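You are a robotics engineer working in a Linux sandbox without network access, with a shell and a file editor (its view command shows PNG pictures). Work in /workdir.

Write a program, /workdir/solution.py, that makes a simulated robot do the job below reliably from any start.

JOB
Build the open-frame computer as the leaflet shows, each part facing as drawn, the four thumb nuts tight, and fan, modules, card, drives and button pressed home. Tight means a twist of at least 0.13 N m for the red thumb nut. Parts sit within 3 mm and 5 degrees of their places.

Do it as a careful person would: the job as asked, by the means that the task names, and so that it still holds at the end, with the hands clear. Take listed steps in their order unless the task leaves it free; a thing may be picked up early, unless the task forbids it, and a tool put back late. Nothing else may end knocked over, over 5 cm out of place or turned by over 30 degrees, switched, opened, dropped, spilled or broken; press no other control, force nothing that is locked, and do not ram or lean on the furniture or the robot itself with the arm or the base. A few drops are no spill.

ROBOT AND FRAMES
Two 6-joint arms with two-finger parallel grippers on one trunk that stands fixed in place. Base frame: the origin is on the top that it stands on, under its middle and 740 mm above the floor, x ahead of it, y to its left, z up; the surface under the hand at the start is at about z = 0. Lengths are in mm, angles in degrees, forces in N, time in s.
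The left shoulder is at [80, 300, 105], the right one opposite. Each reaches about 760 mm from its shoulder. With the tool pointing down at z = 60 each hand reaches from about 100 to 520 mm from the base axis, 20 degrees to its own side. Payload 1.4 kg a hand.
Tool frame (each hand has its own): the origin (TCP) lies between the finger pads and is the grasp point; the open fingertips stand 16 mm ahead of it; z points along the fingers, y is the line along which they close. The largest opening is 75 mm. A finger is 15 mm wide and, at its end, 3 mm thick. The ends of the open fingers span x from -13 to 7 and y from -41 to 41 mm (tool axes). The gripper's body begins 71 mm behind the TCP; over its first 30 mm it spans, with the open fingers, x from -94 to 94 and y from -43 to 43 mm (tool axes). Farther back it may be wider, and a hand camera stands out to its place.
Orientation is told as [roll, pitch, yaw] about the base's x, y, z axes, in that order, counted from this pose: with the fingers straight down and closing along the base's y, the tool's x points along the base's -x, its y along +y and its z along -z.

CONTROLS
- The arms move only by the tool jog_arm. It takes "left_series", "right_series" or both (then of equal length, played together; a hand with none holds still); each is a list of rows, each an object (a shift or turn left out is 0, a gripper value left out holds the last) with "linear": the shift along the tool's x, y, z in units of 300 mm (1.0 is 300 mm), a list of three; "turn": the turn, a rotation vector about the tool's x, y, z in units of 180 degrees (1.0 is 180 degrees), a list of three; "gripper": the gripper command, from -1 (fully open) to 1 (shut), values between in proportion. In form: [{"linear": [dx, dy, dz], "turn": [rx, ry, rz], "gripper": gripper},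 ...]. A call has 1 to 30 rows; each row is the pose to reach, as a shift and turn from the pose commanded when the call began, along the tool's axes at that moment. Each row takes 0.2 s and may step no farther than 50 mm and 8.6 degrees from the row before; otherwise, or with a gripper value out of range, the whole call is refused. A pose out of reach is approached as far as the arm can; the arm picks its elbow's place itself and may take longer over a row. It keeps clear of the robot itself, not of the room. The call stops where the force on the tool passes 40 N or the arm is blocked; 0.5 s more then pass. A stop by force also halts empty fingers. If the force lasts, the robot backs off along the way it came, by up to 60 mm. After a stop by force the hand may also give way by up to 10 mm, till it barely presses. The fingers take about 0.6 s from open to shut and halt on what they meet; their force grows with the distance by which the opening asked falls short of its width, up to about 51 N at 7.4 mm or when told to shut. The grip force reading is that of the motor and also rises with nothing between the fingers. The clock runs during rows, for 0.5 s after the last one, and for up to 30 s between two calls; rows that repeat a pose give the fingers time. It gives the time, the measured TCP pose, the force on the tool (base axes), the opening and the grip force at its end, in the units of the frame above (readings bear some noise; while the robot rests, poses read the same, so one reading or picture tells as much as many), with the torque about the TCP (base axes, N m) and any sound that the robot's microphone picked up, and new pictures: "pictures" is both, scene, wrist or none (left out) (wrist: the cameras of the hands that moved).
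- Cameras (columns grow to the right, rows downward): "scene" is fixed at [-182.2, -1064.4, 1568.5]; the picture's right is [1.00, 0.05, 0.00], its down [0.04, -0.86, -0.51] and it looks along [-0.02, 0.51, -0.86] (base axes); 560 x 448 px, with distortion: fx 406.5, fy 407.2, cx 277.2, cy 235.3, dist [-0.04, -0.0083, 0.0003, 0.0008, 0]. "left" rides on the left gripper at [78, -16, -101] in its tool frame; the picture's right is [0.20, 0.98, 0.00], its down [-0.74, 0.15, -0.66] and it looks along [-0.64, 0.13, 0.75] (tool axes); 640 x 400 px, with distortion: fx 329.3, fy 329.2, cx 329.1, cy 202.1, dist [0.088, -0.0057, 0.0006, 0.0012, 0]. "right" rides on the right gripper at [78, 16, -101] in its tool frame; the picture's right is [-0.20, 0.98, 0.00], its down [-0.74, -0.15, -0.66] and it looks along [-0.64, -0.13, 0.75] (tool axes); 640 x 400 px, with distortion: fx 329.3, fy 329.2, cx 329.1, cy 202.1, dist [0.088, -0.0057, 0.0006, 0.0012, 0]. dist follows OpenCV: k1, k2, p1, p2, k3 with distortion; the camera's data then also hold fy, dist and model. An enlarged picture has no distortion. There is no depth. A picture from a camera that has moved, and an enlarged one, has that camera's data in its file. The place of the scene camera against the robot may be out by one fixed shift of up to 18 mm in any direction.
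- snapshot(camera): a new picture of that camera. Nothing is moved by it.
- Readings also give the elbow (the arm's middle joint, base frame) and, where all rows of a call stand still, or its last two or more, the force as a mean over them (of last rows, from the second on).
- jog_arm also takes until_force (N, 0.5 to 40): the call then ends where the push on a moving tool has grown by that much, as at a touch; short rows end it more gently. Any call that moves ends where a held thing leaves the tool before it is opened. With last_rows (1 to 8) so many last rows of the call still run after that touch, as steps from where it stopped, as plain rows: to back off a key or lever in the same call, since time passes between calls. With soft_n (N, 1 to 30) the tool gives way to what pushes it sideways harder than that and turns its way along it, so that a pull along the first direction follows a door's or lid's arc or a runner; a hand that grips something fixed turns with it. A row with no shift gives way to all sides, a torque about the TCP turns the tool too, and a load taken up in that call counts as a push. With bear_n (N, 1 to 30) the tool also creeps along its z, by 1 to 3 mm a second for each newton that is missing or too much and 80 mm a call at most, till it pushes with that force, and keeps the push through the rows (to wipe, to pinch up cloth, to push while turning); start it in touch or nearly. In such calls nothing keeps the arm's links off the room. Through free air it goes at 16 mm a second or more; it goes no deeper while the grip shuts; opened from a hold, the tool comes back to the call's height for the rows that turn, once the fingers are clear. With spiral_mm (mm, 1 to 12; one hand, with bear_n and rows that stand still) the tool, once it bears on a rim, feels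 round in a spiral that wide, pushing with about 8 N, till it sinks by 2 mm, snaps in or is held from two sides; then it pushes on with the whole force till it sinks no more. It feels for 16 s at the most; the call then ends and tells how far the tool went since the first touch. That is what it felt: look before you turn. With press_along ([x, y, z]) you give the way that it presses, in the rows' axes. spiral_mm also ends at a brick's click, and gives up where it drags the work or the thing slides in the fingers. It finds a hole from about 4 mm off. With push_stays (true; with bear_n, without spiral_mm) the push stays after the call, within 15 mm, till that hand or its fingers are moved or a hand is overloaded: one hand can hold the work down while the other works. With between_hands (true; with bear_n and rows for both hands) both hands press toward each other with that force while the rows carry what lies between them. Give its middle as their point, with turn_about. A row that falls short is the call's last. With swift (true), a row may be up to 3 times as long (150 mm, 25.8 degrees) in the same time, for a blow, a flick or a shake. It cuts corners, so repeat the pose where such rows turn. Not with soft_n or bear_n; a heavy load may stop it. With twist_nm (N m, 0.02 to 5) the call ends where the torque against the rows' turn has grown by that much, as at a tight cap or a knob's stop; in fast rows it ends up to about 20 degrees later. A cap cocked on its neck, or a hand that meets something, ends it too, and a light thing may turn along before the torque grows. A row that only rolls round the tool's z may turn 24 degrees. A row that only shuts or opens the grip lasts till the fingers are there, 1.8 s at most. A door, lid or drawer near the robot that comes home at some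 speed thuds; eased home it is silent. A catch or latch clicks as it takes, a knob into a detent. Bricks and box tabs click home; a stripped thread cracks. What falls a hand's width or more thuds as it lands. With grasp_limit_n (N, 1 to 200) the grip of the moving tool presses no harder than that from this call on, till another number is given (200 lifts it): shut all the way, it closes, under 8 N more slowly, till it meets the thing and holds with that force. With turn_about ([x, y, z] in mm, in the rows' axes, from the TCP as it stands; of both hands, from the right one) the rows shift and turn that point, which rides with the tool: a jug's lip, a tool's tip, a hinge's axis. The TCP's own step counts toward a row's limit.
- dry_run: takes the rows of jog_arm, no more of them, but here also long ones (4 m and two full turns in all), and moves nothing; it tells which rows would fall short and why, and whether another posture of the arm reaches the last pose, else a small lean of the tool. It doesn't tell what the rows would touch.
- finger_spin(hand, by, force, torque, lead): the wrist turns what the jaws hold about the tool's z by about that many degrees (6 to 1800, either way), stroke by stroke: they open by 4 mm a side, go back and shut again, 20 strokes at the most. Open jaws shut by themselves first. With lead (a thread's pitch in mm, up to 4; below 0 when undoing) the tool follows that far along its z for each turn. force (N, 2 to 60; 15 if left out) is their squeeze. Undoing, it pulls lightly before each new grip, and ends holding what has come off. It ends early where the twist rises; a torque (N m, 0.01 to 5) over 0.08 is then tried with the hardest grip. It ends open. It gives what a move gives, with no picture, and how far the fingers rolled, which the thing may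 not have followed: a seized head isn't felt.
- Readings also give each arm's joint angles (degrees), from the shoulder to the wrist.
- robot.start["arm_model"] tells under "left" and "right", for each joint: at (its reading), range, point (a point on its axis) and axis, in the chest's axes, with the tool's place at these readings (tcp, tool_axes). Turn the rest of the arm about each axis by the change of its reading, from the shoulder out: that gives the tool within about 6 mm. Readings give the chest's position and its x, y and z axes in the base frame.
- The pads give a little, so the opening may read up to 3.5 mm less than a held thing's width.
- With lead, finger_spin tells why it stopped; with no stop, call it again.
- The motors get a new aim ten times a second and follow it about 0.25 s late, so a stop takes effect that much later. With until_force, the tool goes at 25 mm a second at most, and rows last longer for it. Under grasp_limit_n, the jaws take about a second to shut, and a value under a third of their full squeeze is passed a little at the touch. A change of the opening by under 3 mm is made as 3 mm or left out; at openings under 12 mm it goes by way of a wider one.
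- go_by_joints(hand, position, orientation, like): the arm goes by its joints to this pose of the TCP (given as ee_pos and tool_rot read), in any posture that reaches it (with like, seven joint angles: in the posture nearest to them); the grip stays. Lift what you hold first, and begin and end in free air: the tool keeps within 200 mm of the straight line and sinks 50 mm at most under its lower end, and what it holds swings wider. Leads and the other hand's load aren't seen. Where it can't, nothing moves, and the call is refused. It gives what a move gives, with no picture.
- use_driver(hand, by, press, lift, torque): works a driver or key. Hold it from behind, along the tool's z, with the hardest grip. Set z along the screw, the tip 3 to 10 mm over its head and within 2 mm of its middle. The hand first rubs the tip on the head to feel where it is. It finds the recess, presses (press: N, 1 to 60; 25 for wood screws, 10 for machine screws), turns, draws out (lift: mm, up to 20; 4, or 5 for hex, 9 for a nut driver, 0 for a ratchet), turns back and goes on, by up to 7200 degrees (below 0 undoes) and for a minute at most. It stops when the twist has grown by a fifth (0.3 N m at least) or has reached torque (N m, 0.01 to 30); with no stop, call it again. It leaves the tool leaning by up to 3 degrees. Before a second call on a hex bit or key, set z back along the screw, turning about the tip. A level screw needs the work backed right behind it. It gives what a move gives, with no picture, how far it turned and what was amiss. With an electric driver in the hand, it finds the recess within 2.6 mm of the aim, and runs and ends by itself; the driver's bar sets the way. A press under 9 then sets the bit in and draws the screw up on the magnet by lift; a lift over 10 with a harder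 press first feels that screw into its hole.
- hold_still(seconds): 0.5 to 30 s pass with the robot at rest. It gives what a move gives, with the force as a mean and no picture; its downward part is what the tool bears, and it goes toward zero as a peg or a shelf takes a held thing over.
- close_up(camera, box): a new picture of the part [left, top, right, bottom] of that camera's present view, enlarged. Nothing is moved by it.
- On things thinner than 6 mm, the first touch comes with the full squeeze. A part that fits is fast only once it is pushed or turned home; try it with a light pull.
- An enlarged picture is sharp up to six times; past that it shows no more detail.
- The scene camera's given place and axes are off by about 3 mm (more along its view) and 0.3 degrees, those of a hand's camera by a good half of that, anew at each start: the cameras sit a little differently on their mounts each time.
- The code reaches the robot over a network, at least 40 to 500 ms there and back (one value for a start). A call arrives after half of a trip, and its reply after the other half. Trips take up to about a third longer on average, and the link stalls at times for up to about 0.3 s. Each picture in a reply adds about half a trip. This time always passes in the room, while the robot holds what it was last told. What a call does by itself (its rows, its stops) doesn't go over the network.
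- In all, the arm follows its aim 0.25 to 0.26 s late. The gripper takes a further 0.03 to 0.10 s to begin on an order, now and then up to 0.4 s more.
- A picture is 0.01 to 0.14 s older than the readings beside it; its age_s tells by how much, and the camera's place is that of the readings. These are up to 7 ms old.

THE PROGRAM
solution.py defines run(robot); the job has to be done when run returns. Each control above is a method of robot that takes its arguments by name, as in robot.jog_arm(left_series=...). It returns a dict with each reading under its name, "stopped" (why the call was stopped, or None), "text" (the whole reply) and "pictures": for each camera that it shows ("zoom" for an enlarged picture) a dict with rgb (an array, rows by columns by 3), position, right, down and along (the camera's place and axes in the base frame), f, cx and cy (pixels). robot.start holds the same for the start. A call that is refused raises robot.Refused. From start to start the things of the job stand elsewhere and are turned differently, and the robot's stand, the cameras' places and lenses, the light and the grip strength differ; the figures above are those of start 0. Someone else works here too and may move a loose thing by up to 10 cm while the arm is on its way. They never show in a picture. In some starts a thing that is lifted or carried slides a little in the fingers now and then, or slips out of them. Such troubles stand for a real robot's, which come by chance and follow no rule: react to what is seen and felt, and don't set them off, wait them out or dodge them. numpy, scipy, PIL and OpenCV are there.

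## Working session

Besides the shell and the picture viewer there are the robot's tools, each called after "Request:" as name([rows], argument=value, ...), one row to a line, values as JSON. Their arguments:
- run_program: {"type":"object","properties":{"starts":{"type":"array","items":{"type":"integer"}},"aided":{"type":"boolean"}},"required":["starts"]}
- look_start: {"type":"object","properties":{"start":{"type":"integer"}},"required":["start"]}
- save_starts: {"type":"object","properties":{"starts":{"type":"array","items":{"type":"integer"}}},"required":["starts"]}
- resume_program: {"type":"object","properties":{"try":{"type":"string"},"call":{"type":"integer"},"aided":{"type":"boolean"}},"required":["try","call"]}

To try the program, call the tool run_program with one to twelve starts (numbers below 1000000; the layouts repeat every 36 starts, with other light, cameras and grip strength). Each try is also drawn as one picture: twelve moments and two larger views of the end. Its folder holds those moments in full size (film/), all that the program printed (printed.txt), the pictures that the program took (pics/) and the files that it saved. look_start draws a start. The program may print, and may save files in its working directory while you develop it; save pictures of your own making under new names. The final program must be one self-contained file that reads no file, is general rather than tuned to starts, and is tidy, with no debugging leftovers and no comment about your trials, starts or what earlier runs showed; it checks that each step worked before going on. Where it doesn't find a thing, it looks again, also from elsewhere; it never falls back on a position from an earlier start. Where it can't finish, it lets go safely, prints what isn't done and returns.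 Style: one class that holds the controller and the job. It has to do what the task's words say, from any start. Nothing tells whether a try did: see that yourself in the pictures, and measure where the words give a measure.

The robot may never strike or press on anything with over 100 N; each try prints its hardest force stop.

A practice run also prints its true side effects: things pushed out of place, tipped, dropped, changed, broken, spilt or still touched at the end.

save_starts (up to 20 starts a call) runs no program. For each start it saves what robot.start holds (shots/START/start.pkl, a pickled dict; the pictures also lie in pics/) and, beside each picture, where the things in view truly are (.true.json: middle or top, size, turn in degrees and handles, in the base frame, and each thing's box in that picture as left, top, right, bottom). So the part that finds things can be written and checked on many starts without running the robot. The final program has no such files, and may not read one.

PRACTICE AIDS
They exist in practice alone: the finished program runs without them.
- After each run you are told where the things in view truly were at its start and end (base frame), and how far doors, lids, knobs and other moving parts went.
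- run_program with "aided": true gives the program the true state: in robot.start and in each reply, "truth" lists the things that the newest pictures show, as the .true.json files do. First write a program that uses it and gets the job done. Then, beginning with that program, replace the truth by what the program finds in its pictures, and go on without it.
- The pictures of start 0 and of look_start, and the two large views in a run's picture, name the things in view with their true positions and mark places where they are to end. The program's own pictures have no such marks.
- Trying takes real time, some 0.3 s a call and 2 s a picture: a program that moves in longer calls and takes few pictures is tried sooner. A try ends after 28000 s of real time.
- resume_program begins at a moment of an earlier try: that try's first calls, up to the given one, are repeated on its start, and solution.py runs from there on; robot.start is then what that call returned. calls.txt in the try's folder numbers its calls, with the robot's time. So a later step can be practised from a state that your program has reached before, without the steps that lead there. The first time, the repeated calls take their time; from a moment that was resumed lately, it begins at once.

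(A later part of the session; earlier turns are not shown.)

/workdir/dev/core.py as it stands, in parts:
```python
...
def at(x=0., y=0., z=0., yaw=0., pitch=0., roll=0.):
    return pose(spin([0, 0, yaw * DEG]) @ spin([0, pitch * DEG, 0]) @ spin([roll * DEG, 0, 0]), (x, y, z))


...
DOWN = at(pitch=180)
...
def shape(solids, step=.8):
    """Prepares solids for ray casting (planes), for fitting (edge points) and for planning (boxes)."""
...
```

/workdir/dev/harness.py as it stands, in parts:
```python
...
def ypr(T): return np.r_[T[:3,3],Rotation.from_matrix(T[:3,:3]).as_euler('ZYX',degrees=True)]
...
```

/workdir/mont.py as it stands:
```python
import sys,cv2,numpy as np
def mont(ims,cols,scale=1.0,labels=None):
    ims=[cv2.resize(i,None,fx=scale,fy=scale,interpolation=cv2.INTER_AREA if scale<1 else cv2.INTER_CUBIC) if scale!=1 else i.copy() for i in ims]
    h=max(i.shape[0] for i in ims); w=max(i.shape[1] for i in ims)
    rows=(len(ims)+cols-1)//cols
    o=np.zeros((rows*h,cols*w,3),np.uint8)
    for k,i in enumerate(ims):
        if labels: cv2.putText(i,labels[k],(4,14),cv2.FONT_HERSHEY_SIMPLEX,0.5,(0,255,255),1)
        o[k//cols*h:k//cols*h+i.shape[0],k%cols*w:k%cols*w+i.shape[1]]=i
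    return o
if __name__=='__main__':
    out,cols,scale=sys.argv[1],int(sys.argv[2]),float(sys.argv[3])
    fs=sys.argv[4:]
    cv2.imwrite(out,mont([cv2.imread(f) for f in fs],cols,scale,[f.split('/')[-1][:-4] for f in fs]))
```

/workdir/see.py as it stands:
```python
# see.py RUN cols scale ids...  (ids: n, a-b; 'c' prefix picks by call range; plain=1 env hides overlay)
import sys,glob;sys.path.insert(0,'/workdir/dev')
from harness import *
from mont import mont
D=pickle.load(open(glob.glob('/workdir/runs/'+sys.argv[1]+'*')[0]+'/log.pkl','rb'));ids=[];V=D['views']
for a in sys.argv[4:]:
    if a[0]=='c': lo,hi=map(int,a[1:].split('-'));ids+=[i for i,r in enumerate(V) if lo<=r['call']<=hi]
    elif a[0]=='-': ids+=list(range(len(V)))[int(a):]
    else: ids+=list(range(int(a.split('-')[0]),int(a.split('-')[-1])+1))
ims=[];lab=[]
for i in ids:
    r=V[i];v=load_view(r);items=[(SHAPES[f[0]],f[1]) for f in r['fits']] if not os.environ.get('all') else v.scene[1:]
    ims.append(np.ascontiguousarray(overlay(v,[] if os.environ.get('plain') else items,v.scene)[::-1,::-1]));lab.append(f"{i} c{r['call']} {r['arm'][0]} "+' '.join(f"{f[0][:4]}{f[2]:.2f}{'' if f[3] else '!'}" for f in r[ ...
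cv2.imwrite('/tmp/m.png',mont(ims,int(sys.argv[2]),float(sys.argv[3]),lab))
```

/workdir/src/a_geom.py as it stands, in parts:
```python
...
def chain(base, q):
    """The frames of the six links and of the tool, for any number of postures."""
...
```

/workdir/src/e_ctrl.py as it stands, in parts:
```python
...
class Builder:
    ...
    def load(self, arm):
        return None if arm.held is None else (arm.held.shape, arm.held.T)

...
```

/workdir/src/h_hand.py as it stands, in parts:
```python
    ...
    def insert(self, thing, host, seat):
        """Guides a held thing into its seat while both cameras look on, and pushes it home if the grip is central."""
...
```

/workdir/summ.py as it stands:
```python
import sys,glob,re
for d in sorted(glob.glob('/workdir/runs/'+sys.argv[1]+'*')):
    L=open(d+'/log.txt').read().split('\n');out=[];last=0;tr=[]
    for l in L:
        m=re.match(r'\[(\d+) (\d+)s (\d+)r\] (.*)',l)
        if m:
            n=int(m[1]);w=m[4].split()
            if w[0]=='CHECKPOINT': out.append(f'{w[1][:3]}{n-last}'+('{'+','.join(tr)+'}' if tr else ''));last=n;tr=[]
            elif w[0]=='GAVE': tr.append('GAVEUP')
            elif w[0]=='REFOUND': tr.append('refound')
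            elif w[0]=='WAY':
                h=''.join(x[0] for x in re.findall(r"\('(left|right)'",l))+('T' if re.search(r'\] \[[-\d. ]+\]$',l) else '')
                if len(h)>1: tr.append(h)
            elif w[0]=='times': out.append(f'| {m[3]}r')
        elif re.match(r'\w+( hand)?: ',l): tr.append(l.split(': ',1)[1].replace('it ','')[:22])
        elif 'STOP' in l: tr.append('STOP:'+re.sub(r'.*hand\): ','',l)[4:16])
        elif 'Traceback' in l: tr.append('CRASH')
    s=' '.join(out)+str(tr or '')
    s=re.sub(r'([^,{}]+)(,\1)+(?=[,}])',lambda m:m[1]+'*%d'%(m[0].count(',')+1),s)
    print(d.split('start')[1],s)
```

Request:
run_program(starts=[48,49,50,51,52,53,54,55,56,57,58,59], aided=true)

```text
start 48: the program ran to its end; ended at 2217 s after 1250 calls; force stops 0; side effects: none; picture: runs/038_start48/film.png
truly, at the start (base frame, mm): open frame middle [320.0, 246.0, 23.0], turned -90.0 degrees; green motherboard middle [251.0, 546.0, 36.0], turned -95.0 degrees; white spacer middle [492.0, 74.0, 8.0], turned -99.0 degrees; heat sink middle [477.0, -124.0, 18.0], turned 153.0 degrees; red thumb nut middle [446.0, 95.0, 10.0], turned 118.0 degrees; heat sink fan middle [103.0, 690.0, 8.0], turned -95.0 degrees; ram module middle [403.0, 561.0, 21.0], turned -76.0 degrees; ram module middle [440.0, 570.0, 21.0], turned -76.0 degrees; graphics card middle [228.0, -246.0, 42.0], turned -86.0 degrees; solid-state drive middle [421.0, 697.0, 54.0], turned -93.0 degrees; solid-state drive middle [423.0, 737.0, 54.0], turned -93.0 degrees; start button middle [464.0, 341.0, 12.0], turned 33.0 degrees; card stand middle [231.0, -247.0, 8.0], turned -86.0 degrees; computer leaflet middle [633.0, 315.0, 133.0], turned -90.0 degrees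; module stand middle [421.0, 566.0, 5.0], turned -76.0 degrees; drive stand middle [422.0, 717.0, 11.0], turned -93.0 degrees
truly, at the end (base frame, mm): open frame middle [320.0, 246.0, 23.0], turned -90.0 degrees; green motherboard middle [319.0, 298.0, 48.0], turned -90.0 degrees; heat sink middle [327.0, 276.0, 59.0], turned 90.0 degrees; red thumb nut middle [397.0, 205.0, 44.0], turned -123.0 degrees; red thumb nut middle [327.0, 331.0, 58.0], turned 75.0 degrees; red thumb nut middle [327.0, 221.0, 58.0], turned -71.0 degrees; red thumb nut middle [242.0, 392.0, 44.0], turned 144.0 degrees; heat sink fan middle [327.0, 276.0, 80.0], turned -180.0 degrees; ram module middle [403.0, 561.0, 21.0], turned -76.0 degrees; ram module middle [440.0, 570.0, 21.0], turned -76.0 degrees; graphics card middle [228.0, -246.0, 42.0], turned -86.0 degrees; solid-state drive middle [421.0, 697.0, 54.0], turned -93.0 degrees; solid-state drive middle [423.0, 737.0, 54.0], turned -93.0 degrees; motherboard rest middle [251.0, 546.0, 10.0], turned -95.0 degrees; computer leaflet middle [633.0, 315.0, 133.0], turned -90.0 degrees; chip stand middle [216.0, 17.0, 7.0], turned -103.0 degrees

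start 49: the program ran to its end; ended at 1959 s after 1190 calls; force stops 0; side effects: none; picture: runs/038_start49/film.png
truly, at the start (base frame, mm): open frame middle [349.0, 84.0, 23.0], turned -86.0 degrees; green motherboard middle [307.0, 399.0, 36.0], turned -92.0 degrees; white spacer middle [488.0, -184.0, 8.0], turned 37.0 degrees; cpu chip middle [388.0, -155.0, 16.0], turned -67.0 degrees; heat sink middle [367.0, -302.0, 18.0], turned -74.0 degrees; heat sink fan middle [162.0, 424.0, 8.0], turned -135.0 degrees; ram module middle [432.0, 405.0, 21.0], turned -92.0 degrees; ram module middle [470.0, 404.0, 21.0], turned -92.0 degrees; graphics card middle [199.0, -369.0, 42.0], turned -118.0 degrees; solid-state drive middle [418.0, 566.0, 54.0], turned -101.0 degrees; solid-state drive middle [426.0, 606.0, 54.0], turned -101.0 degrees; start button middle [103.0, -81.0, 12.0], turned 172.0 degrees; module stand middle [451.0, 405.0, 5.0], turned -92.0 degrees; chip stand middle [388.0, -155.0, 7.0], turned -67.0 degrees; card stand middle [201.0, -371.0, 8.0], turned -118.0 degrees; computer leaflet middle [604.0, 66.0, 133.0], turned -94.0 degrees
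truly, at the end (base frame, mm): open frame middle [350.0, 84.0, 23.0], turned -86.0 degrees; green motherboard middle [345.0, 136.0, 48.0], turned -86.0 degrees; cpu chip middle [355.0, 115.0, 39.0], turned -86.0 degrees; heat sink middle [356.0, 114.0, 59.0], turned 94.0 degrees; red thumb nut middle [430.0, 48.0, 44.0], turned -67.0 degrees; red thumb nut middle [262.0, 224.0, 44.0], turned -3.0 degrees; red thumb nut middle [359.0, 60.0, 58.0], turned 158.0 degrees; red thumb nut middle [350.0, 170.0, 58.0], turned 130.0 degrees; heat sink fan middle [356.0, 114.0, 80.0], turned 95.0 degrees; ram module middle [432.0, 405.0, 21.0], turned -92.0 degrees; ram module middle [470.0, 404.0, 21.0], turned -92.0 degrees; graphics card middle [199.0, -369.0, 42.0], turned -118.0 degrees; solid-state drive middle [418.0, 566.0, 54.0], turned -101.0 degrees; solid-state drive middle [426.0, 606.0, 54.0], turned -101.0 degrees; start button middle [103.0, -81.0, 12.0], turned 172.0 degrees; card stand middle [201.0, -371.0, 8.0], turned -118.0 degrees

start 50: the program ran to its end; ended at 2993 s after 1438 calls; force stops 0; side effects: none; picture: runs/038_start50/film.png
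truly, at the start (base frame, mm): open frame middle [300.0, -124.0, 23.0], turned -16.0 degrees; green motherboard middle [280.0, 140.0, 36.0], turned -92.0 degrees; white spacer middle [519.0, -491.0, 8.0], turned 45.0 degrees; white spacer middle [371.0, -367.0, 8.0], turned 149.0 degrees; heat sink middle [379.0, -505.0, 18.0], turned -70.0 degrees; red thumb nut middle [456.0, -297.0, 10.0], turned 120.0 degrees; red thumb nut middle [438.0, -368.0, 10.0], turned 68.0 degrees; ram module middle [518.0, 127.0, 21.0], turned -57.0 degrees; ram module middle [549.0, 148.0, 21.0], turned -57.0 degrees; graphics card middle [311.0, -639.0, 42.0], turned -90.0 degrees; solid-state drive middle [363.0, 315.0, 54.0], turned -115.0 degrees; solid-state drive middle [380.0, 351.0, 54.0], turned -115.0 degrees; drive stand middle [371.0, 333.0, 11.0], turned -115.0 degrees; chip stand middle [300.0, -371.0, 7.0], turned -96.0 degrees; computer leaflet middle [625.0, -222.0, 133.0], turned -90.0 degrees; module stand middle [533.0, 138.0, 5.0], turned -57.0 degrees
truly, at the end (base frame, mm): open frame middle [300.0, -124.0, 23.0], turned -16.0 degrees; green motherboard middle [250.0, -110.0, 48.0], turned -16.0 degrees; cpu chip middle [274.0, -108.0, 39.0], turned -16.0 degrees; heat sink middle [273.0, -109.0, 59.0], turned -16.0 degrees; red thumb nut middle [220.0, -93.0, 58.0], turned 126.0 degrees; heat sink fan middle [273.0, -109.0, 79.0], turned -106.0 degrees; ram module middle [517.0, 127.0, 21.0], turned -57.0 degrees; ram module middle [251.0, -157.0, 56.0], turned -16.0 degrees; graphics card middle [311.0, -639.0, 42.0], turned -90.0 degrees; solid-state drive middle [363.0, 315.0, 54.0], turned -115.0 degrees; solid-state drive middle [380.0, 351.0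, 54.0], turned -115.0 degrees; start button middle [219.0, -307.0, 12.0], turned -121.0 degrees; chip stand middle [298.0, -372.0, 7.0], turned -96.0 degrees; card stand middle [314.0, -640.0, 8.0], turned -90.0 degrees; drive stand middle [371.0, 333.0, 11.0], turned -115.0 degrees; motherboard rest middle [280.0, 140.0, 10.0], turned -92.0 degrees

start 51: the program ran to its end; ended at 3798 s after 1491 calls; force stops 0; side effects: none; picture: runs/038_start51/film.png
truly, at the start (base frame, mm): open frame middle [220.0, 209.0, 23.0], turned -89.0 degrees; green motherboard middle [180.0, 504.0, 36.0], turned -89.0 degrees; cpu chip middle [290.0, -28.0, 16.0], turned -90.0 degrees; heat sink middle [278.0, -182.0, 18.0], turned -71.0 degrees; red thumb nut middle [355.0, 233.0, 10.0], turned 91.0 degrees; red thumb nut middle [482.0, -96.0, 10.0], turned -173.0 degrees; heat sink fan middle [221.0, 782.0, 8.0], turned -164.0 degrees; ram module middle [335.0, 536.0, 21.0], turned -79.0 degrees; ram module middle [372.0, 543.0, 21.0], turned -79.0 degrees; graphics card middle [219.0, -326.0, 42.0], turned -89.0 degrees; solid-state drive middle [205.0, 653.0, 54.0], turned -82.0 degrees; solid-state drive middle [199.0, 692.0, 54.0], turned -82.0 degrees; start button middle [169.0, -39.0, 12.0], turned -142.0 degrees; computer leaflet middle [516.0, 166.0, 133.0], turned -89.0 degrees; card stand middle [222.0, -328.0, 8.0], turned -89.0 degrees; module stand middle [353.0, 540.0, 5.0], turned -79.0 degrees
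truly, at the end (base frame, mm): open frame middle [220.0, 209.0, 23.0], turned -89.0 degrees; green motherboard middle [180.0, 504.0, 36.0], turned -89.0 degrees; white spacer middle [229.0, 144.0, 22.0], turned -87.0 degrees; heat sink middle [278.0, -182.0, 18.0], turned -71.0 degrees; heat sink fan middle [221.0, 782.0, 8.0], turned -164.0 degrees; ram module middle [335.0, 536.0, 21.0], turned -79.0 degrees; ram module middle [372.0, 543.0, 21.0], turned -79.0 degrees; graphics card middle [219.0, -326.0, 42.0], turned -89.0 degrees; solid-state drive middle [205.0, 653.0, 54.0], turned -82.0 degrees; solid-state drive middle [199.0, 692.0, 54.0], turned -82.0 degrees; start button middle [169.0, -39.0, 12.0], turned -142.0 degrees; card stand middle [222.0, -328.0, 8.0], turned -89.0 degrees; module stand middle [353.0, 540.0, 5.0], turned -79.0 degrees; drive stand middle [202.0, 672.0, 11.0], turned -82.0 degrees; computer leaflet middle [516.0, 166.0, 133.0], turned -89.0 degrees

start 52: the program ran to its end; ended at 4165 s after 1852 calls; force stops 0; side effects: none; picture: runs/038_start52/film.png
truly, at the start (base frame, mm): open frame middle [259.0, 224.0, 23.0], turned 91.0 degrees; green motherboard middle [303.0, 545.0, 36.0], turned -90.0 degrees; cpu chip middle [280.0, -9.0, 16.0], turned -67.0 degrees; heat sink middle [454.0, -25.0, 18.0], turned -90.0 degrees; red thumb nut middle [407.0, 322.0, 10.0], turned -62.0 degrees; heat sink fan middle [156.0, 491.0, 8.0], turned -37.0 degrees; ram module middle [431.0, 478.0, 21.0], turned -85.0 degrees; ram module middle [469.0, 481.0, 21.0], turned -85.0 degrees; graphics card middle [350.0, -245.0, 42.0], turned -59.0 degrees; solid-state drive middle [313.0, 732.0, 54.0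], turned -93.0 degrees; solid-state drive middle [315.0, 772.0, 54.0], turned -93.0 degrees; start button middle [226.0, -79.0, 12.0], turned -68.0 degrees; card stand middle [353.0, -245.0, 8.0], turned -59.0 degrees; module stand middle [450.0, 480.0, 5.0], turned -85.0 degrees; computer leaflet middle [630.0, 245.0, 133.0], turned -89.0 degrees; chip stand middle [280.0, -9.0, 7.0], turned -67.0 degrees
truly, at the end (base frame, mm): open frame middle [259.0, 224.0, 23.0], turned 91.0 degrees; green motherboard middle [261.0, 172.0, 48.0], turned 91.0 degrees; cpu chip middle [245.0, -51.0, 2.0], turned 34.0 degrees; heat sink middle [454.0, -25.0, 18.0], turned -90.0 degrees; heat sink fan middle [156.0, 491.0, 8.0], turned -37.0 degrees; ram module middle [431.0, 478.0, 21.0], turned -85.0 degrees; ram module middle [469.0, 481.0, 21.0], turned -85.0 degrees; graphics card middle [350.0, -245.0, 42.0], turned -59.0 degrees; solid-state drive middle [313.0, 732.0, 54.0], turned -93.0 degrees; solid-state drive middle [315.0, 772.0, 54.0], turned -93.0 degrees; start button middle [226.0, -79.0, 12.0], turned -68.0 degrees; motherboard rest middle [303.0, 545.0, 10.0], turned -90.0 degrees; module stand middle [450.0, 480.0, 5.0], turned -85.0 degrees; card stand middle [353.0, -245.0, 8.0], turned -59.0 degrees; drive stand middle [314.0, 752.0, 11.0], turned -93.0 degrees

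start 53: the program ran to its end; ended at 2094 s after 1258 calls; force stops 0; side effects: none; picture: runs/038_start53/film.png
truly, at the start (base frame, mm): open frame middle [335.0, 245.0, 23.0], turned -86.0 degrees; green motherboard middle [309.0, 550.0, 36.0], turned -90.0 degrees; cpu chip middle [279.0, -4.0, 16.0], turned -69.0 degrees; heat sink middle [485.0, -80.0, 18.0], turned -148.0 degrees; red thumb nut middle [458.0, -233.0, 10.0], turned 174.0 degrees; red thumb nut middle [396.0, -350.0, 10.0], turned 116.0 degrees; heat sink fan middle [85.0, 626.0, 8.0], turned -82.0 degrees; ram module middle [468.0, 553.0, 21.0], turned -95.0 degrees; ram module middle [506.0, 550.0, 21.0], turned -95.0 degrees; graphics card middle [312.0, -228.0, 42.0], turned -91.0 degrees; solid-state drive middle [354.0, 741.0, 54.0], turned -72.0 degrees; solid-state drive middle [342.0, 779.0, 54.0], turned -72.0 degrees; card stand middle [315.0, -229.0, 8.0], turned -91.0 degrees; computer leaflet middle [603.0, 245.0, 133.0], turned -90.0 degrees; module stand middle [487.0, 551.0, 5.0], turned -95.0 degrees; chip stand middle [279.0, -4.0, 7.0], turned -69.0 degrees
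truly, at the end (base frame, mm): open frame middle [335.0, 245.0, 23.0], turned -86.0 degrees; green motherboard middle [331.0, 297.0, 48.0], turned -86.0 degrees; cpu chip middle [340.0, 275.0, 39.0], turned -86.0 degrees; heat sink middle [341.0, 276.0, 59.0], turned -87.0 degrees; red thumb nut middle [344.0, 220.0, 58.0], turned 135.0 degrees; red thumb nut middle [414.0, 208.0, 44.0], turned 137.0 degrees; red thumb nut middle [337.0, 330.0, 58.0], turned -73.0 degrees; heat sink fan middle [341.0, 276.0, 80.0], turned -176.0 degrees; ram module middle [468.0, 553.0, 21.0], turned -95.0 degrees; ram module middle [506.0, 550.0, 21.0], turned -95.0 degrees; graphics card middle [312.0, -228.0, 42.0], turned -91.0 degrees; solid-state drive middle [354.0, 741.0, 54.0], turned -72.0 degrees; solid-state drive middle [342.0, 779.0, 54.0], turned -72.0 degrees; computer leaflet middle [603.0, 245.0, 133.0], turned -90.0 degrees; motherboard rest middle [309.0, 550.0, 10.0], turned -90.0 degrees; chip stand middle [279.0, -4.0, 7.0], turned -69.0 degrees

start 54: the program ran to its end; ended at 2338 s after 1256 calls; force stops 0; side effects: none; picture: runs/038_start54/film.png
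truly, at the start (base frame, mm): open frame middle [310.0, -45.0, 23.0], turned -92.0 degrees; green motherboard middle [286.0, 256.0, 36.0], turned -88.0 degrees; white spacer middle [469.0, -325.0, 8.0], turned 53.0 degrees; white spacer middle [374.0, -461.0, 8.0], turned 85.0 degrees; cpu chip middle [388.0, -273.0, 16.0], turned -54.0 degrees; heat sink middle [111.0, -91.0, 18.0], turned 105.0 degrees; red thumb nut middle [429.0, -445.0, 10.0], turned -129.0 degrees; red thumb nut middle [536.0, -320.0, 10.0], turned 28.0 degrees; heat sink fan middle [549.0, 385.0, 8.0], turned 19.0 degrees; ram module middle [444.0, 238.0, 21.0], turned -87.0 degrees; ram module middle [482.0, 240.0, 21.0], turned -87.0 degrees; graphics card middle [341.0, -525.0, 42.0], turned -94.0 degrees; solid-state drive middle [312.0, 421.0, 54.0], turned -108.0 degrees; solid-state drive middle [324.0, 459.0, 54.0], turned -108.0 degrees; chip stand middle [388.0, -273.0, 7.0], turned -54.0 degrees; module stand middle [463.0, 239.0, 5.0], turned -87.0 degrees
truly, at the end (base frame, mm): open frame middle [310.0, -45.0, 23.0], turned -92.0 degrees; green motherboard middle [312.0, 8.0, 48.0], turned -92.0 degrees; white spacer middle [385.0, -90.0, 24.0], turned -160.0 degrees; heat sink middle [318.0, -16.0, 59.0], turned 88.0 degrees; red thumb nut middle [386.0, -90.0, 44.0], turned -133.0 degrees; red thumb nut middle [317.0, -70.0, 58.0], turned -96.0 degrees; heat sink fan middle [318.0, -15.0, 80.0], turned -92.0 degrees; ram module middle [444.0, 238.0, 21.0], turned -87.0 degrees; ram module middle [482.0, 240.0, 21.0], turned -87.0 degrees; graphics card middle [341.0, -525.0, 42.0], turned -94.0 degrees; solid-state drive middle [312.0, 421.0, 54.0], turned -108.0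 degrees; solid-state drive middle [324.0, 459.0, 54.0], turned -108.0 degrees; start button middle [96.0, -417.0, 12.0], turned 140.0 degrees; chip stand middle [388.0, -272.0, 7.0], turned -54.0 degrees; drive stand middle [318.0, 440.0, 11.0], turned -108.0 degrees; motherboard rest middle [286.0, 256.0, 10.0], turned -88.0 degrees

start 55: the program ran to its end; ended at 1382 s after 804 calls; force stops 0; side effects: none; picture: runs/038_start55/film.png
truly, at the start (base frame, mm): open frame middle [315.0, -47.0, 23.0], turned -88.0 degrees; green motherboard middle [303.0, 249.0, 36.0], turned -92.0 degrees; white spacer middle [200.0, -492.0, 8.0], turned 22.0 degrees; white spacer middle [382.0, -629.0, 8.0], turned 89.0 degrees; cpu chip middle [362.0, -308.0, 16.0], turned -125.0 degrees; heat sink middle [430.0, -410.0, 18.0], turned 16.0 degrees; red thumb nut middle [297.0, -425.0, 10.0], turned -92.0 degrees; red thumb nut middle [292.0, -380.0, 10.0], turned 55.0 degrees; red thumb nut middle [442.0, -510.0, 10.0], turned -20.0 degrees; heat sink fan middle [134.0, 137.0, 8.0], turned -171.0 degrees; ram module middle [534.0, 221.0, 21.0], turned -76.0 degrees; ram module middle [571.0, 229.0, 21.0], turned -76.0 degrees; graphics card middle [310.0, -529.0, 42.0], turned -90.0 degrees; solid-state drive middle [381.0, 411.0, 54.0], turned -82.0 degrees; solid-state drive middle [375.0, 451.0, 54.0], turned -82.0 degrees; card stand middle [313.0, -530.0, 8.0], turned -90.0 degrees
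truly, at the end (base frame, mm): open frame middle [315.0, -47.0, 23.0], turned -88.0 degrees; green motherboard middle [312.0, 5.0, 48.0], turned -88.0 degrees; white spacer middle [232.0, 95.0, 24.0], turned 52.0 degrees; white spacer middle [239.0, -93.0, 24.0], turned -151.0 degrees; cpu chip middle [321.0, -16.0, 39.0], turned -88.0 degrees; heat sink middle [320.0, -17.0, 59.0], turned 92.0 degrees; red thumb nut middle [393.0, -86.0, 44.0], turned -89.0 degrees; red thumb nut middle [232.0, 96.0, 44.0], turned 130.0 degrees; red thumb nut middle [442.0, -510.0, 10.0], turned -20.0 degrees; heat sink fan middle [134.0, 137.0, 8.0], turned -171.0 degrees; ram module middle [534.0, 221.0, 21.0], turned -76.0 degrees; ram module middle [571.0, 229.0, 21.0], turned -76.0 degrees; graphics card middle [310.0, -529.0, 42.0], turned -90.0 degrees; solid-state drive middle [381.0, 411.0, 54.0], turned -82.0 degrees; solid-state drive middle [375.0, 451.0, 54.0], turned -82.0 degrees; motherboard rest middle [303.0, 249.0, 10.0], turned -92.0 degrees

start 56: the program ran to its end; ended at 2094 s after 1298 calls; force stops 0; side effects: none; picture: runs/038_start56/film.png
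truly, at the start (base frame, mm): open frame middle [328.0, 206.0, 23.0], turned -8.0 degrees; green motherboard middle [304.0, 451.0, 36.0], turned -93.0 degrees; white spacer middle [435.0, -364.0, 8.0], turned -79.0 degrees; white spacer middle [429.0, -116.0, 8.0], turned -172.0 degrees; heat sink middle [256.0, -192.0, 18.0], turned 160.0 degrees; heat sink fan middle [24.0, 462.0, 8.0], turned 124.0 degrees; ram module middle [509.0, 442.0, 21.0], turned -72.0 degrees; ram module middle [545.0, 454.0, 21.0], turned -72.0 degrees; graphics card middle [203.0, -350.0, 42.0], turned -110.0 degrees; solid-state drive middle [367.0, 613.0, 54.0], turned -105.0 degrees; solid-state drive middle [377.0, 651.0, 54.0], turned -105.0 degrees; drive stand middle [372.0, 632.0, 11.0], turned -105.0 degrees; card stand middle [205.0, -352.0, 8.0], turned -110.0 degrees; module stand middle [527.0, 448.0, 5.0], turned -72.0 degrees; computer leaflet middle [628.0, 67.0, 133.0], turned -90.0 degrees
truly, at the end (base frame, mm): open frame middle [328.0, 206.0, 23.0], turned -7.0 degrees; green motherboard middle [276.0, 212.0, 48.0], turned -8.0 degrees; cpu chip middle [299.0, 217.0, 39.0], turned -8.0 degrees; heat sink middle [300.0, 217.0, 59.0], turned 172.0 degrees; red thumb nut middle [245.0, 225.0, 58.0], turned -63.0 degrees; red thumb nut middle [354.0, 210.0, 58.0], turned 119.0 degrees; red thumb nut middle [380.0, 277.0, 44.0], turned -135.0 degrees; heat sink fan middle [300.0, 217.0, 80.0], turned 83.0 degrees; ram module middle [509.0, 442.0, 21.0], turned -72.0 degrees; ram module middle [545.0, 454.0, 21.0], turned -72.0 degrees; graphics card middle [203.0, -350.0, 42.0], turned -110.0 degrees; solid-state drive middle [367.0, 613.0, 54.0], turned -105.0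 degrees; solid-state drive middle [377.0, 651.0, 54.0], turned -105.0 degrees; card stand middle [205.0, -352.0, 8.0], turned -110.0 degrees; motherboard rest middle [304.0, 451.0, 10.0], turned -93.0 degrees; chip stand middle [461.0, 36.0, 7.0], turned -61.0 degrees

start 57: the program ran to its end; ended at 3337 s after 1647 calls; force stops 0; side effects: none; picture: runs/038_start57/film.png
truly, at the start (base frame, mm): open frame middle [304.0, 52.0, 23.0], turned -88.0 degrees; green motherboard middle [305.0, 353.0, 36.0], turned -89.0 degrees; white spacer middle [496.0, -165.0, 8.0], turned 57.0 degrees; white spacer middle [415.0, -162.0, 8.0], turned 138.0 degrees; heat sink middle [179.0, -282.0, 18.0], turned 96.0 degrees; red thumb nut middle [393.0, -204.0, 10.0], turned -73.0 degrees; red thumb nut middle [389.0, -319.0, 10.0], turned -37.0 degrees; heat sink fan middle [272.0, 607.0, 8.0], turned 88.0 degrees; ram module middle [529.0, 335.0, 21.0], turned -121.0 degrees; ram module middle [562.0, 315.0, 21.0], turned -121.0 degrees; graphics card middle [280.0, -466.0, 42.0], turned -117.0 degrees; solid-state drive middle [409.0, 527.0, 54.0], turned -111.0 degrees; solid-state drive middle [423.0, 565.0, 54.0], turned -111.0 degrees; start button middle [483.0, -120.0, 12.0], turned 91.0 degrees; chip stand middle [282.0, -230.0, 7.0], turned -76.0 degrees; module stand middle [546.0, 325.0, 5.0], turned -121.0 degrees
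truly, at the end (base frame, mm): open frame middle [303.0, 52.0, 23.0], turned -88.0 degrees; green motherboard middle [301.0, 105.0, 48.0], turned -88.0 degrees; cpu chip middle [332.0, -251.0, 2.0], turned 158.0 degrees; heat sink middle [179.0, -282.0, 18.0], turned 96.0 degrees; red thumb nut middle [389.0, -319.0, 10.0], turned -37.0 degrees; heat sink fan middle [272.0, 607.0, 8.0], turned 88.0 degrees; ram module middle [529.0, 335.0, 21.0], turned -121.0 degrees; ram module middle [562.0, 315.0, 21.0], turned -121.0 degrees; graphics card middle [280.0, -466.0, 42.0], turned -117.0 degrees; solid-state drive middle [409.0, 527.0, 54.0], turned -111.0 degrees; solid-state drive middle [423.0, 565.0, 54.0], turned -111.0 degrees; card stand middle [283.0, -469.0, 8.0], turned -117.0 degrees; motherboard rest middle [305.0, 353.0, 10.0], turned -89.0 degrees; drive stand middle [416.0, 546.0, 11.0], turned -111.0 degrees; chip stand middle [283.0, -230.0, 7.0], turned -77.0 degrees; module stand middle [546.0, 325.0, 5.0], turned -121.0 degrees

start 58: the program ran to its end; ended at 2130 s after 1038 calls; force stops 0; side effects: none; picture: runs/038_start58/film.png
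truly, at the start (base frame, mm): open frame middle [322.0, 157.0, 23.0], turned -90.0 degrees; green motherboard middle [304.0, 451.0, 36.0], turned -93.0 degrees; cpu chip middle [373.0, -69.0, 16.0], turned -98.0 degrees; heat sink middle [476.0, -227.0, 18.0], turned 166.0 degrees; heat sink fan middle [386.0, 642.0, 8.0], turned 84.0 degrees; ram module middle [455.0, 432.0, 21.0], turned -94.0 degrees; ram module middle [492.0, 430.0, 21.0], turned -94.0 degrees; graphics card middle [424.0, -333.0, 42.0], turned -79.0 degrees; solid-state drive middle [273.0, 622.0, 54.0], turned -111.0 degrees; solid-state drive middle [287.0, 659.0, 54.0], turned -111.0 degrees; start button middle [438.0, -104.0, 12.0], turned 87.0 degrees; card stand middle [427.0, -333.0, 8.0], turned -79.0 degrees; module stand middle [473.0, 431.0, 5.0], turned -94.0 degrees; chip stand middle [373.0, -69.0, 7.0], turned -98.0 degrees; computer leaflet middle [632.0, 110.0, 133.0], turned -90.0 degrees; drive stand middle [280.0, 640.0, 11.0], turned -111.0 degrees
truly, at the end (base frame, mm): open frame middle [322.0, 157.0, 23.0], turned -90.0 degrees; green motherboard middle [321.0, 210.0, 48.0], turned -90.0 degrees; cpu chip middle [329.0, 188.0, 39.0], turned -90.0 degrees; heat sink middle [328.0, 187.0, 59.0], turned -90.0 degrees; red thumb nut middle [399.0, 115.0, 44.0], turned -123.0 degrees; red thumb nut middle [329.0, 243.0, 58.0], turned -100.0 degrees; red thumb nut middle [329.0, 133.0, 63.0], turned -63.0 degrees; heat sink fan middle [386.0, 642.0, 8.0], turned 84.0 degrees; ram module middle [455.0, 432.0, 21.0], turned -94.0 degrees; ram module middle [492.0, 430.0, 21.0], turned -94.0 degrees; graphics card middle [424.0, -333.0, 42.0], turned -79.0 degrees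; solid-state drive middle [273.0, 622.0, 54.0], turned -111.0 degrees; solid-state drive middle [287.0, 659.0, 54.0], turned -111.0 degrees; start button middle [438.0, -104.0, 12.0], turned 87.0 degrees; card stand middle [427.0, -333.0, 8.0], turned -79.0 degrees

start 59: the program ran to its end; ended at 2808 s after 1600 calls; force stops 0; side effects: none; picture: runs/038_start59/film.png
truly, at the start (base frame, mm): open frame middle [331.0, -147.0, 23.0], turned -92.0 degrees; green motherboard middle [273.0, 143.0, 36.0], turned -89.0 degrees; white spacer middle [392.0, -355.0, 8.0], turned 112.0 degrees; white spacer middle [500.0, -277.0, 8.0], turned 86.0 degrees; heat sink middle [500.0, -461.0, 18.0], turned -174.0 degrees; red thumb nut middle [442.0, -394.0, 10.0], turned -87.0 degrees; heat sink fan middle [253.0, 383.0, 8.0], turned 62.0 degrees; ram module middle [424.0, 132.0, 21.0], turned -76.0 degrees; ram module middle [461.0, 142.0, 21.0], turned -76.0 degrees; graphics card middle [202.0, -659.0, 42.0], turned -126.0 degrees; solid-state drive middle [453.0, 293.0, 54.0], turned -87.0 degrees; solid-state drive middle [450.0, 336.0, 54.0], turned -87.0 degrees; start button middle [397.0, -404.0, 12.0], turned -176.0 degrees; drive stand middle [451.0, 313.0, 11.0], turned -87.0 degrees; module stand middle [442.0, 137.0, 5.0], turned -76.0 degrees; computer leaflet middle [627.0, -159.0, 133.0], turned -91.0 degrees
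truly, at the end (base frame, mm): open frame middle [332.0, -147.0, 23.0], turned -93.0 degrees; green motherboard middle [334.0, -94.0, 48.0], turned -93.0 degrees; white spacer middle [262.0, 3.0, 24.0], turned -160.0 degrees; white spacer middle [408.0, -192.0, 24.0], turned -118.0 degrees; white spacer middle [253.0, -186.0, 24.0], turned -7.0 degrees; cpu chip middle [341.0, -117.0, 39.0], turned -93.0 degrees; heat sink middle [341.0, -118.0, 59.0], turned -93.0 degrees; red thumb nut middle [339.0, -172.0, 58.0], turned -138.0 degrees; red thumb nut middle [407.0, -192.0, 44.0], turned 165.0 degrees; red thumb nut middle [262.0, 2.0, 44.0], turned -150.0 degrees; red thumb nut middle [344.0, -62.0, 58.0], turned -85.0 degrees; heat sink fan middle [341.0, -118.0, 79.0], turned -2.0 degrees; ram module middle [292.0, -109.0, 56.0], turned -92.0 degrees; ram module middle [461.0, 142.0, 21.0], turned -76.0 degrees; graphics card middle [202.0, -659.0, 42.0], turned -126.0 degrees; solid-state drive middle [453.0, 293.0, 54.0], turned -87.0 degrees
```

```bash
cd /workdir; python summ.py 038 | cut -c1-520
```

```text
48 sur117 spa84 spa44 spa65{is not where was seen} spa50 boa64 nut191 nut165 chi54 sin54 nut151 nut152 | 2196r['CRASH', "can't multiply sequenc"]
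49 sur116 spa45 spa60 spa44 spa55 boa59 nut158 nut184 chi44 sin60 nut151 nut166{the fingers missed it} | 2049r['CRASH', "can't multiply sequenc"]
50 sur116 spa58 spa201{does not go in} spa45 spa80 boa61 nut164 nut172 chi106{the fingers missed it*3} sin46 nut150 nut145 fan44 | 2572r['CRASH', "can't multiply sequenc"]
51 sur266 spa62 spa47 spa62 spa1050{the fingers missed it,STOP:held thing l,slipped out of the fin,cannot be found*4,the robot refuses: fou,cannot be found,GAVEUP} | 3151r
52 sur116 spa44 spa48 spa58{is not where was seen} spa49 boa46 nut198 nut301 chi987{the fingers missed it,is not where was seen,cannot be found,the robot refuses: fou*2,cannot be found*3,GAVEUP} | 3127r
53 sur116 spa59 spa49 spa58 spa60 boa60 nut184 nut155 chi42 sin59 nut190{rT} nut170 | 2210r['CRASH', "can't multiply sequenc"]
54 sur117 spa46 spa82 spa53 spa106 boa54 nut157 nut154 chi53 sin55 nut164 nut153 | 2287r['CRASH', "can't multiply sequenc"]
55 sur117 spa58 spa46 spa57 spa60 boa55 nut146 nut153 chi49 | 1535r['does not sright', 'CRASH', "can't multiply sequenc"]
56 sur116 spa45 spa72{is not where was seen} spa42 spa131 boa46 nut184 nut172 chi45 sin54 nut171 nut175 | 2178r['CRASH', "can't multiply sequenc"]
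57 sur116 spa62 spa51 spa60 spa54 boa47 nut166 nut161 chi927{the fingers missed it*2,is not where was seen,cannot be found*5,GAVEUP} | 2834r
58 sur116 spa54 spa48 spa44 spa43 boa54 nut185 nut152 chi64{the fingers missed it} sin56 nut155 nut64{no way to it*8,GAVEUP} | 2079r
59 sur116 spa244{does not go in} spa58 spa85 spa42 boa52 nut172 nut148 chi41 sin51 nut167 nut139 fan50 | 2790r['does not go in', 'CRASH', "can't multiply sequenc"]
```

```bash
cd /workdir; tail -8 runs/038_start48/log.txt | cut -c1-170; grep -n "thing.placed" src/*.py | cut -c1-150 | head -20
```

```text
  File "/workdir/dev/core.py", line 1793, in press_home
    self.grasp(arm, thing, k)
    ~~~~~~~~~~^^^^^^^^^^^^^^^
  File "/workdir/dev/core.py", line 1591, in grasp
    beside = self.hosts() * thing.placed
             ~~~~~~~~~~~~~^~~~~~~~~~~~~~
TypeError: can't multiply sequence by non-int of type 'numpy.bool'
[1250 2217s 2196r] times {'go_by_joints': 50, 'close_up': 172, 'jog_arm': 956, 'snapshot': 51, 'route': 23, 'fit': 262}
src/e_ctrl.py:60:            if thing.placed and thing.holder is None:
src/e_ctrl.py:93:        if not thing.placed:
src/f_find.py:146:                    if sum(thing.placed for thing in self.all_of(sought.kind)) + len(sought.places) <= KIT[sought.kind]]
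src/f_find.py:161:        old, load = frame.T, [thing for thing in self.things if thing.placed and thing is not frame]
src/f_find.py:163:        self.things = [thing for thing in self.things if not thing.placed]
src/h_hand.py:7:        return [thing for thing in self.things if thing.kind in ('frame', 'board') and thing.placed]
src/h_hand.py:26:        grip, width = part.grips[k], self.opening(thing, part.widths[k], thing.placed)
src/h_hand.py:27:        beside = self.hosts() * thing.placed
src/h_hand.py:36:            if giver is None and not thing.placed:
src/h_hand.py:213:                thing.placed = True
src/j_job.py:18:        thing.placed = self.snapped or sits()
src/j_job.py:19:        need(thing.placed, 'it does not sit right')
src/j_job.py:24:            thing.placed = self.snapped
src/j_job.py:51:                host, loose = self.all_of(host_kind), [thing for thing in self.all_of(kind) if not thing.placed]
```

```bash
cd /workdir; sed -i 's/beside = self.hosts() \* thing.placed/beside = self.hosts() if thing.placed else []/' src/h_hand.py; cat > cl.py <<'E'
# cl.py RUN lo hi : calls with force, width
import sys,glob;sys.path.insert(0,'/workdir/dev')
from harness import *
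D=pickle.load(open(glob.glob('/workdir/runs/'+sys.argv[1]+'*')[0]+'/log.pkl','rb'))
for c in D['calls']:
    if int(sys.argv[2])<=c['n']<=int(sys.argv[3]):
        for side,a in zip((1,-1),c['arms']):
            if a['moved']: print(c['n'],'lr'[side<0],ypr(chain(at(60,300*side,105),a['read'])[6]@DOWN).round(1),'F',a['F'],'w',a['w'],a['held'] or '',c['stopped'] or '')
E
for s in 50 52 57 58; do grep -E "WAY chip|^chip" runs/038_start$s/log.txt | head -4 | cut -c1-110; done; python cl.py 038_start57 740 752
```

```text
[897 1846s 1848r] WAY chip [ 287. -376.  -97.] 1.3 [('right', 5, [0, 0, 8, 0, 0, 0])] 
chip: the fingers missed it
[916 1887s 1861r] WAY chip [ 287. -376.  -98.] 1.9 [('right', 15, [0, 0, 9, 90, -5, 0])] 
chip: the fingers missed it
[860 1666s 1715r] WAY chip [273. -21. -68.] 1.5 [('left', 38, [0, 0, 8, -90, 0, 0])] 
chip: the fingers missed it
[879 1703s 1731r] WAY chip [273. -21. -68.] 2.8 [('left', 5, [0, 0, 8, 0, 0, 0])] 
chip: it is not where it was seen
[717 1241s 1445r] WAY chip [ 299. -223.  -75.] 1.9 [('right', 24, [0, 0, 9, 180, -15, 0])] 
chip: the fingers missed it
[739 1280s 1462r] WAY chip [ 299. -221.  -75.] 2.5 [('right', 13, [0, 0, 9, 90, -15, 0])] 
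chip: the fingers missed it
[696 1432s 1488r] WAY chip [369. -71. -99.] 2.0 [('left', 13, [0, 0, 9, 90, -15, 0])] 
chip: the fingers missed it
[713 1462s 1501r] WAY chip [371. -70. -99.] 2.6 [('left', 1, [0, 0, 9, 0, -20, 0])] 
741 r [ 270.1 -228.7   71.2   11.4  -17.3    0.6] F [0.1, 1.0, -0.5] w 52.1  
742 r [ 270.  -228.3   71.1   11.5  -17.3    0.6] F [-0.4, 0.3, 0.6] w 48.0  
745 r [ 276.  -228.    54.1   11.6  -17.2    0.4] F [0.7, 0.4, 0.8] w 48.0  
747 r [ 276.4 -229.2   53.9   11.4  -17.2    0.4] F [0.5, 0.8, -0.5] w 48.0  
748 r [ 281.4 -227.5   37.    11.3  -17.2    0.4] F [-0.1, 0.5, -0.2] w 48.0  
750 r [ 281.5 -227.4   36.9   11.3  -17.2    0.4] F [-1.6, 1.0, 0.6] w 36.3  
751 r [ 279.7 -228.    30.8   11.4  -15.7    0.2] F [-1.2, -0.3, 0.3] w 36.3  
752 r [ 280.9 -227.5   31.9   11.5  -15.9    0.1] F [-0.8, -1.6, 0.5] w 26.7  
```

```bash
cd /workdir; python cl.py 038_start50 909 916; python cl.py 038_start52 873 879;python cl.py 038_start58 707 713; python see.py 038_start57 4 .6 c749-749 c762-763; cp /tmp/m.png /tmp/m1.png;  python see.py 038_start50 4 .6 c909-912 c925-927; python -c "
import cv2,numpy as np
a,b=cv2.imread('/tmp/m1.png'),cv2.imread('/tmp/m.png');w=max(a.shape[1],b.shape[1]);p=lambda m:np.pad(m,((0,0),(0,w-m.shape[1]),(0,0)))
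cv2.imwrite('/tmp/m.png',np.vstack([p(a),p(b)]))"
```

```text
909 r [ 300.5 -382.    38.7  -97.2   -0.8    4.6] F [0.0, 0.6, -0.4] w 48.4  
910 r [ 300.6 -381.7   38.7  -97.1   -0.8    4.6] F [-0.3, -0.7, 0.4] w 36.3  
911 r [ 299.5 -381.9   33.7  -97.2   -0.4    3.6] F [-0.9, 1.6, 1.2] w 36.3  
912 r [ 299.3 -382.1   33.2  -97.3   -0.3    3.5] F [-1.6, 1.9, 2.8] w 26.5  
913 r [ 298.8 -382.1   32.3  -97.3   -0.2    3.2] F [-1.5, 1.0, 1.5] w 47.6  
914 r [ 301.2 -382.5   71.8  -97.6   -0.2    3.4] F [0.1, 0.7, -0.7] w 47.6  
915 r [ 301.2 -382.6   71.9  -97.6   -0.2    3.4] F [-0.4, 0.8, -0.4] w 51.9  
916 r [ 302.8 -382.2   96.2  -97.9   -0.3    3.6] F [-1.1, 1.6, -0.9] w 51.9  
873 l [ 281.6   -9.3   36.6 -158.2   -0.5   -0.8] F [-2.0, 2.0, -0.7] w 36.0  
874 l [ 281.1   -8.8   31.4 -158.2   -0.5   -1.6] F [-2.0, 1.9, 0.6] w 36.0  
875 l [ 281.4   -8.3   31.1 -158.2   -0.5   -1.7] F [-0.9, 2.2, 0.8] w 26.9  
876 l [ 281.2   -8.3   29.9 -158.2   -0.6   -1.9] F [-1.7, 2.0, -0.5] w 47.9  
877 l [ 282.7   -9.1   70.2 -158.3   -0.5   -1.6] F [-0.4, 0.6, -1.1] w 47.9  
878 l [ 282.7   -9.2   70.2 -158.3   -0.5   -1.6] F [-0.1, 1.0, -0.7] w 51.8  
879 l [ 283.7   -8.4   94.7 -158.5   -0.5   -1.3] F [-1.2, 1.1, -1.8] w 51.8  
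707 l [373.9 -69.6  34.9 -11.8 -15.2   1.4] F [0.8, -0.2, 0.5] w 37.0  
708 l [374.  -69.1  33.3 -11.9 -15.    1.5] F [-5.4, 5.7, 1.0] w 37.0  
709 l [374.1 -69.1  33.2 -11.9 -15.    1.5] F [-5.0, 5.7, 1.5] w 36.3  
710 l [373.8 -69.1  32.2 -11.9 -15.    1.6] F [0.4, 0.3, 1.6] w 48.2  
711 l [366.2 -66.6  73.2 -11.6 -15.4   1.2] F [-2.8, 5.0, -1.8] w 48.2  
712 l [366.3 -66.7  73.2 -11.5 -15.4   1.1] F [-2.0, 3.3, -2.4] w 52.1  
713 l [361.1 -65.9  98.  -11.1 -15.6   0.8] F [1.4, -2.5, 1.1] w 52.1  
```

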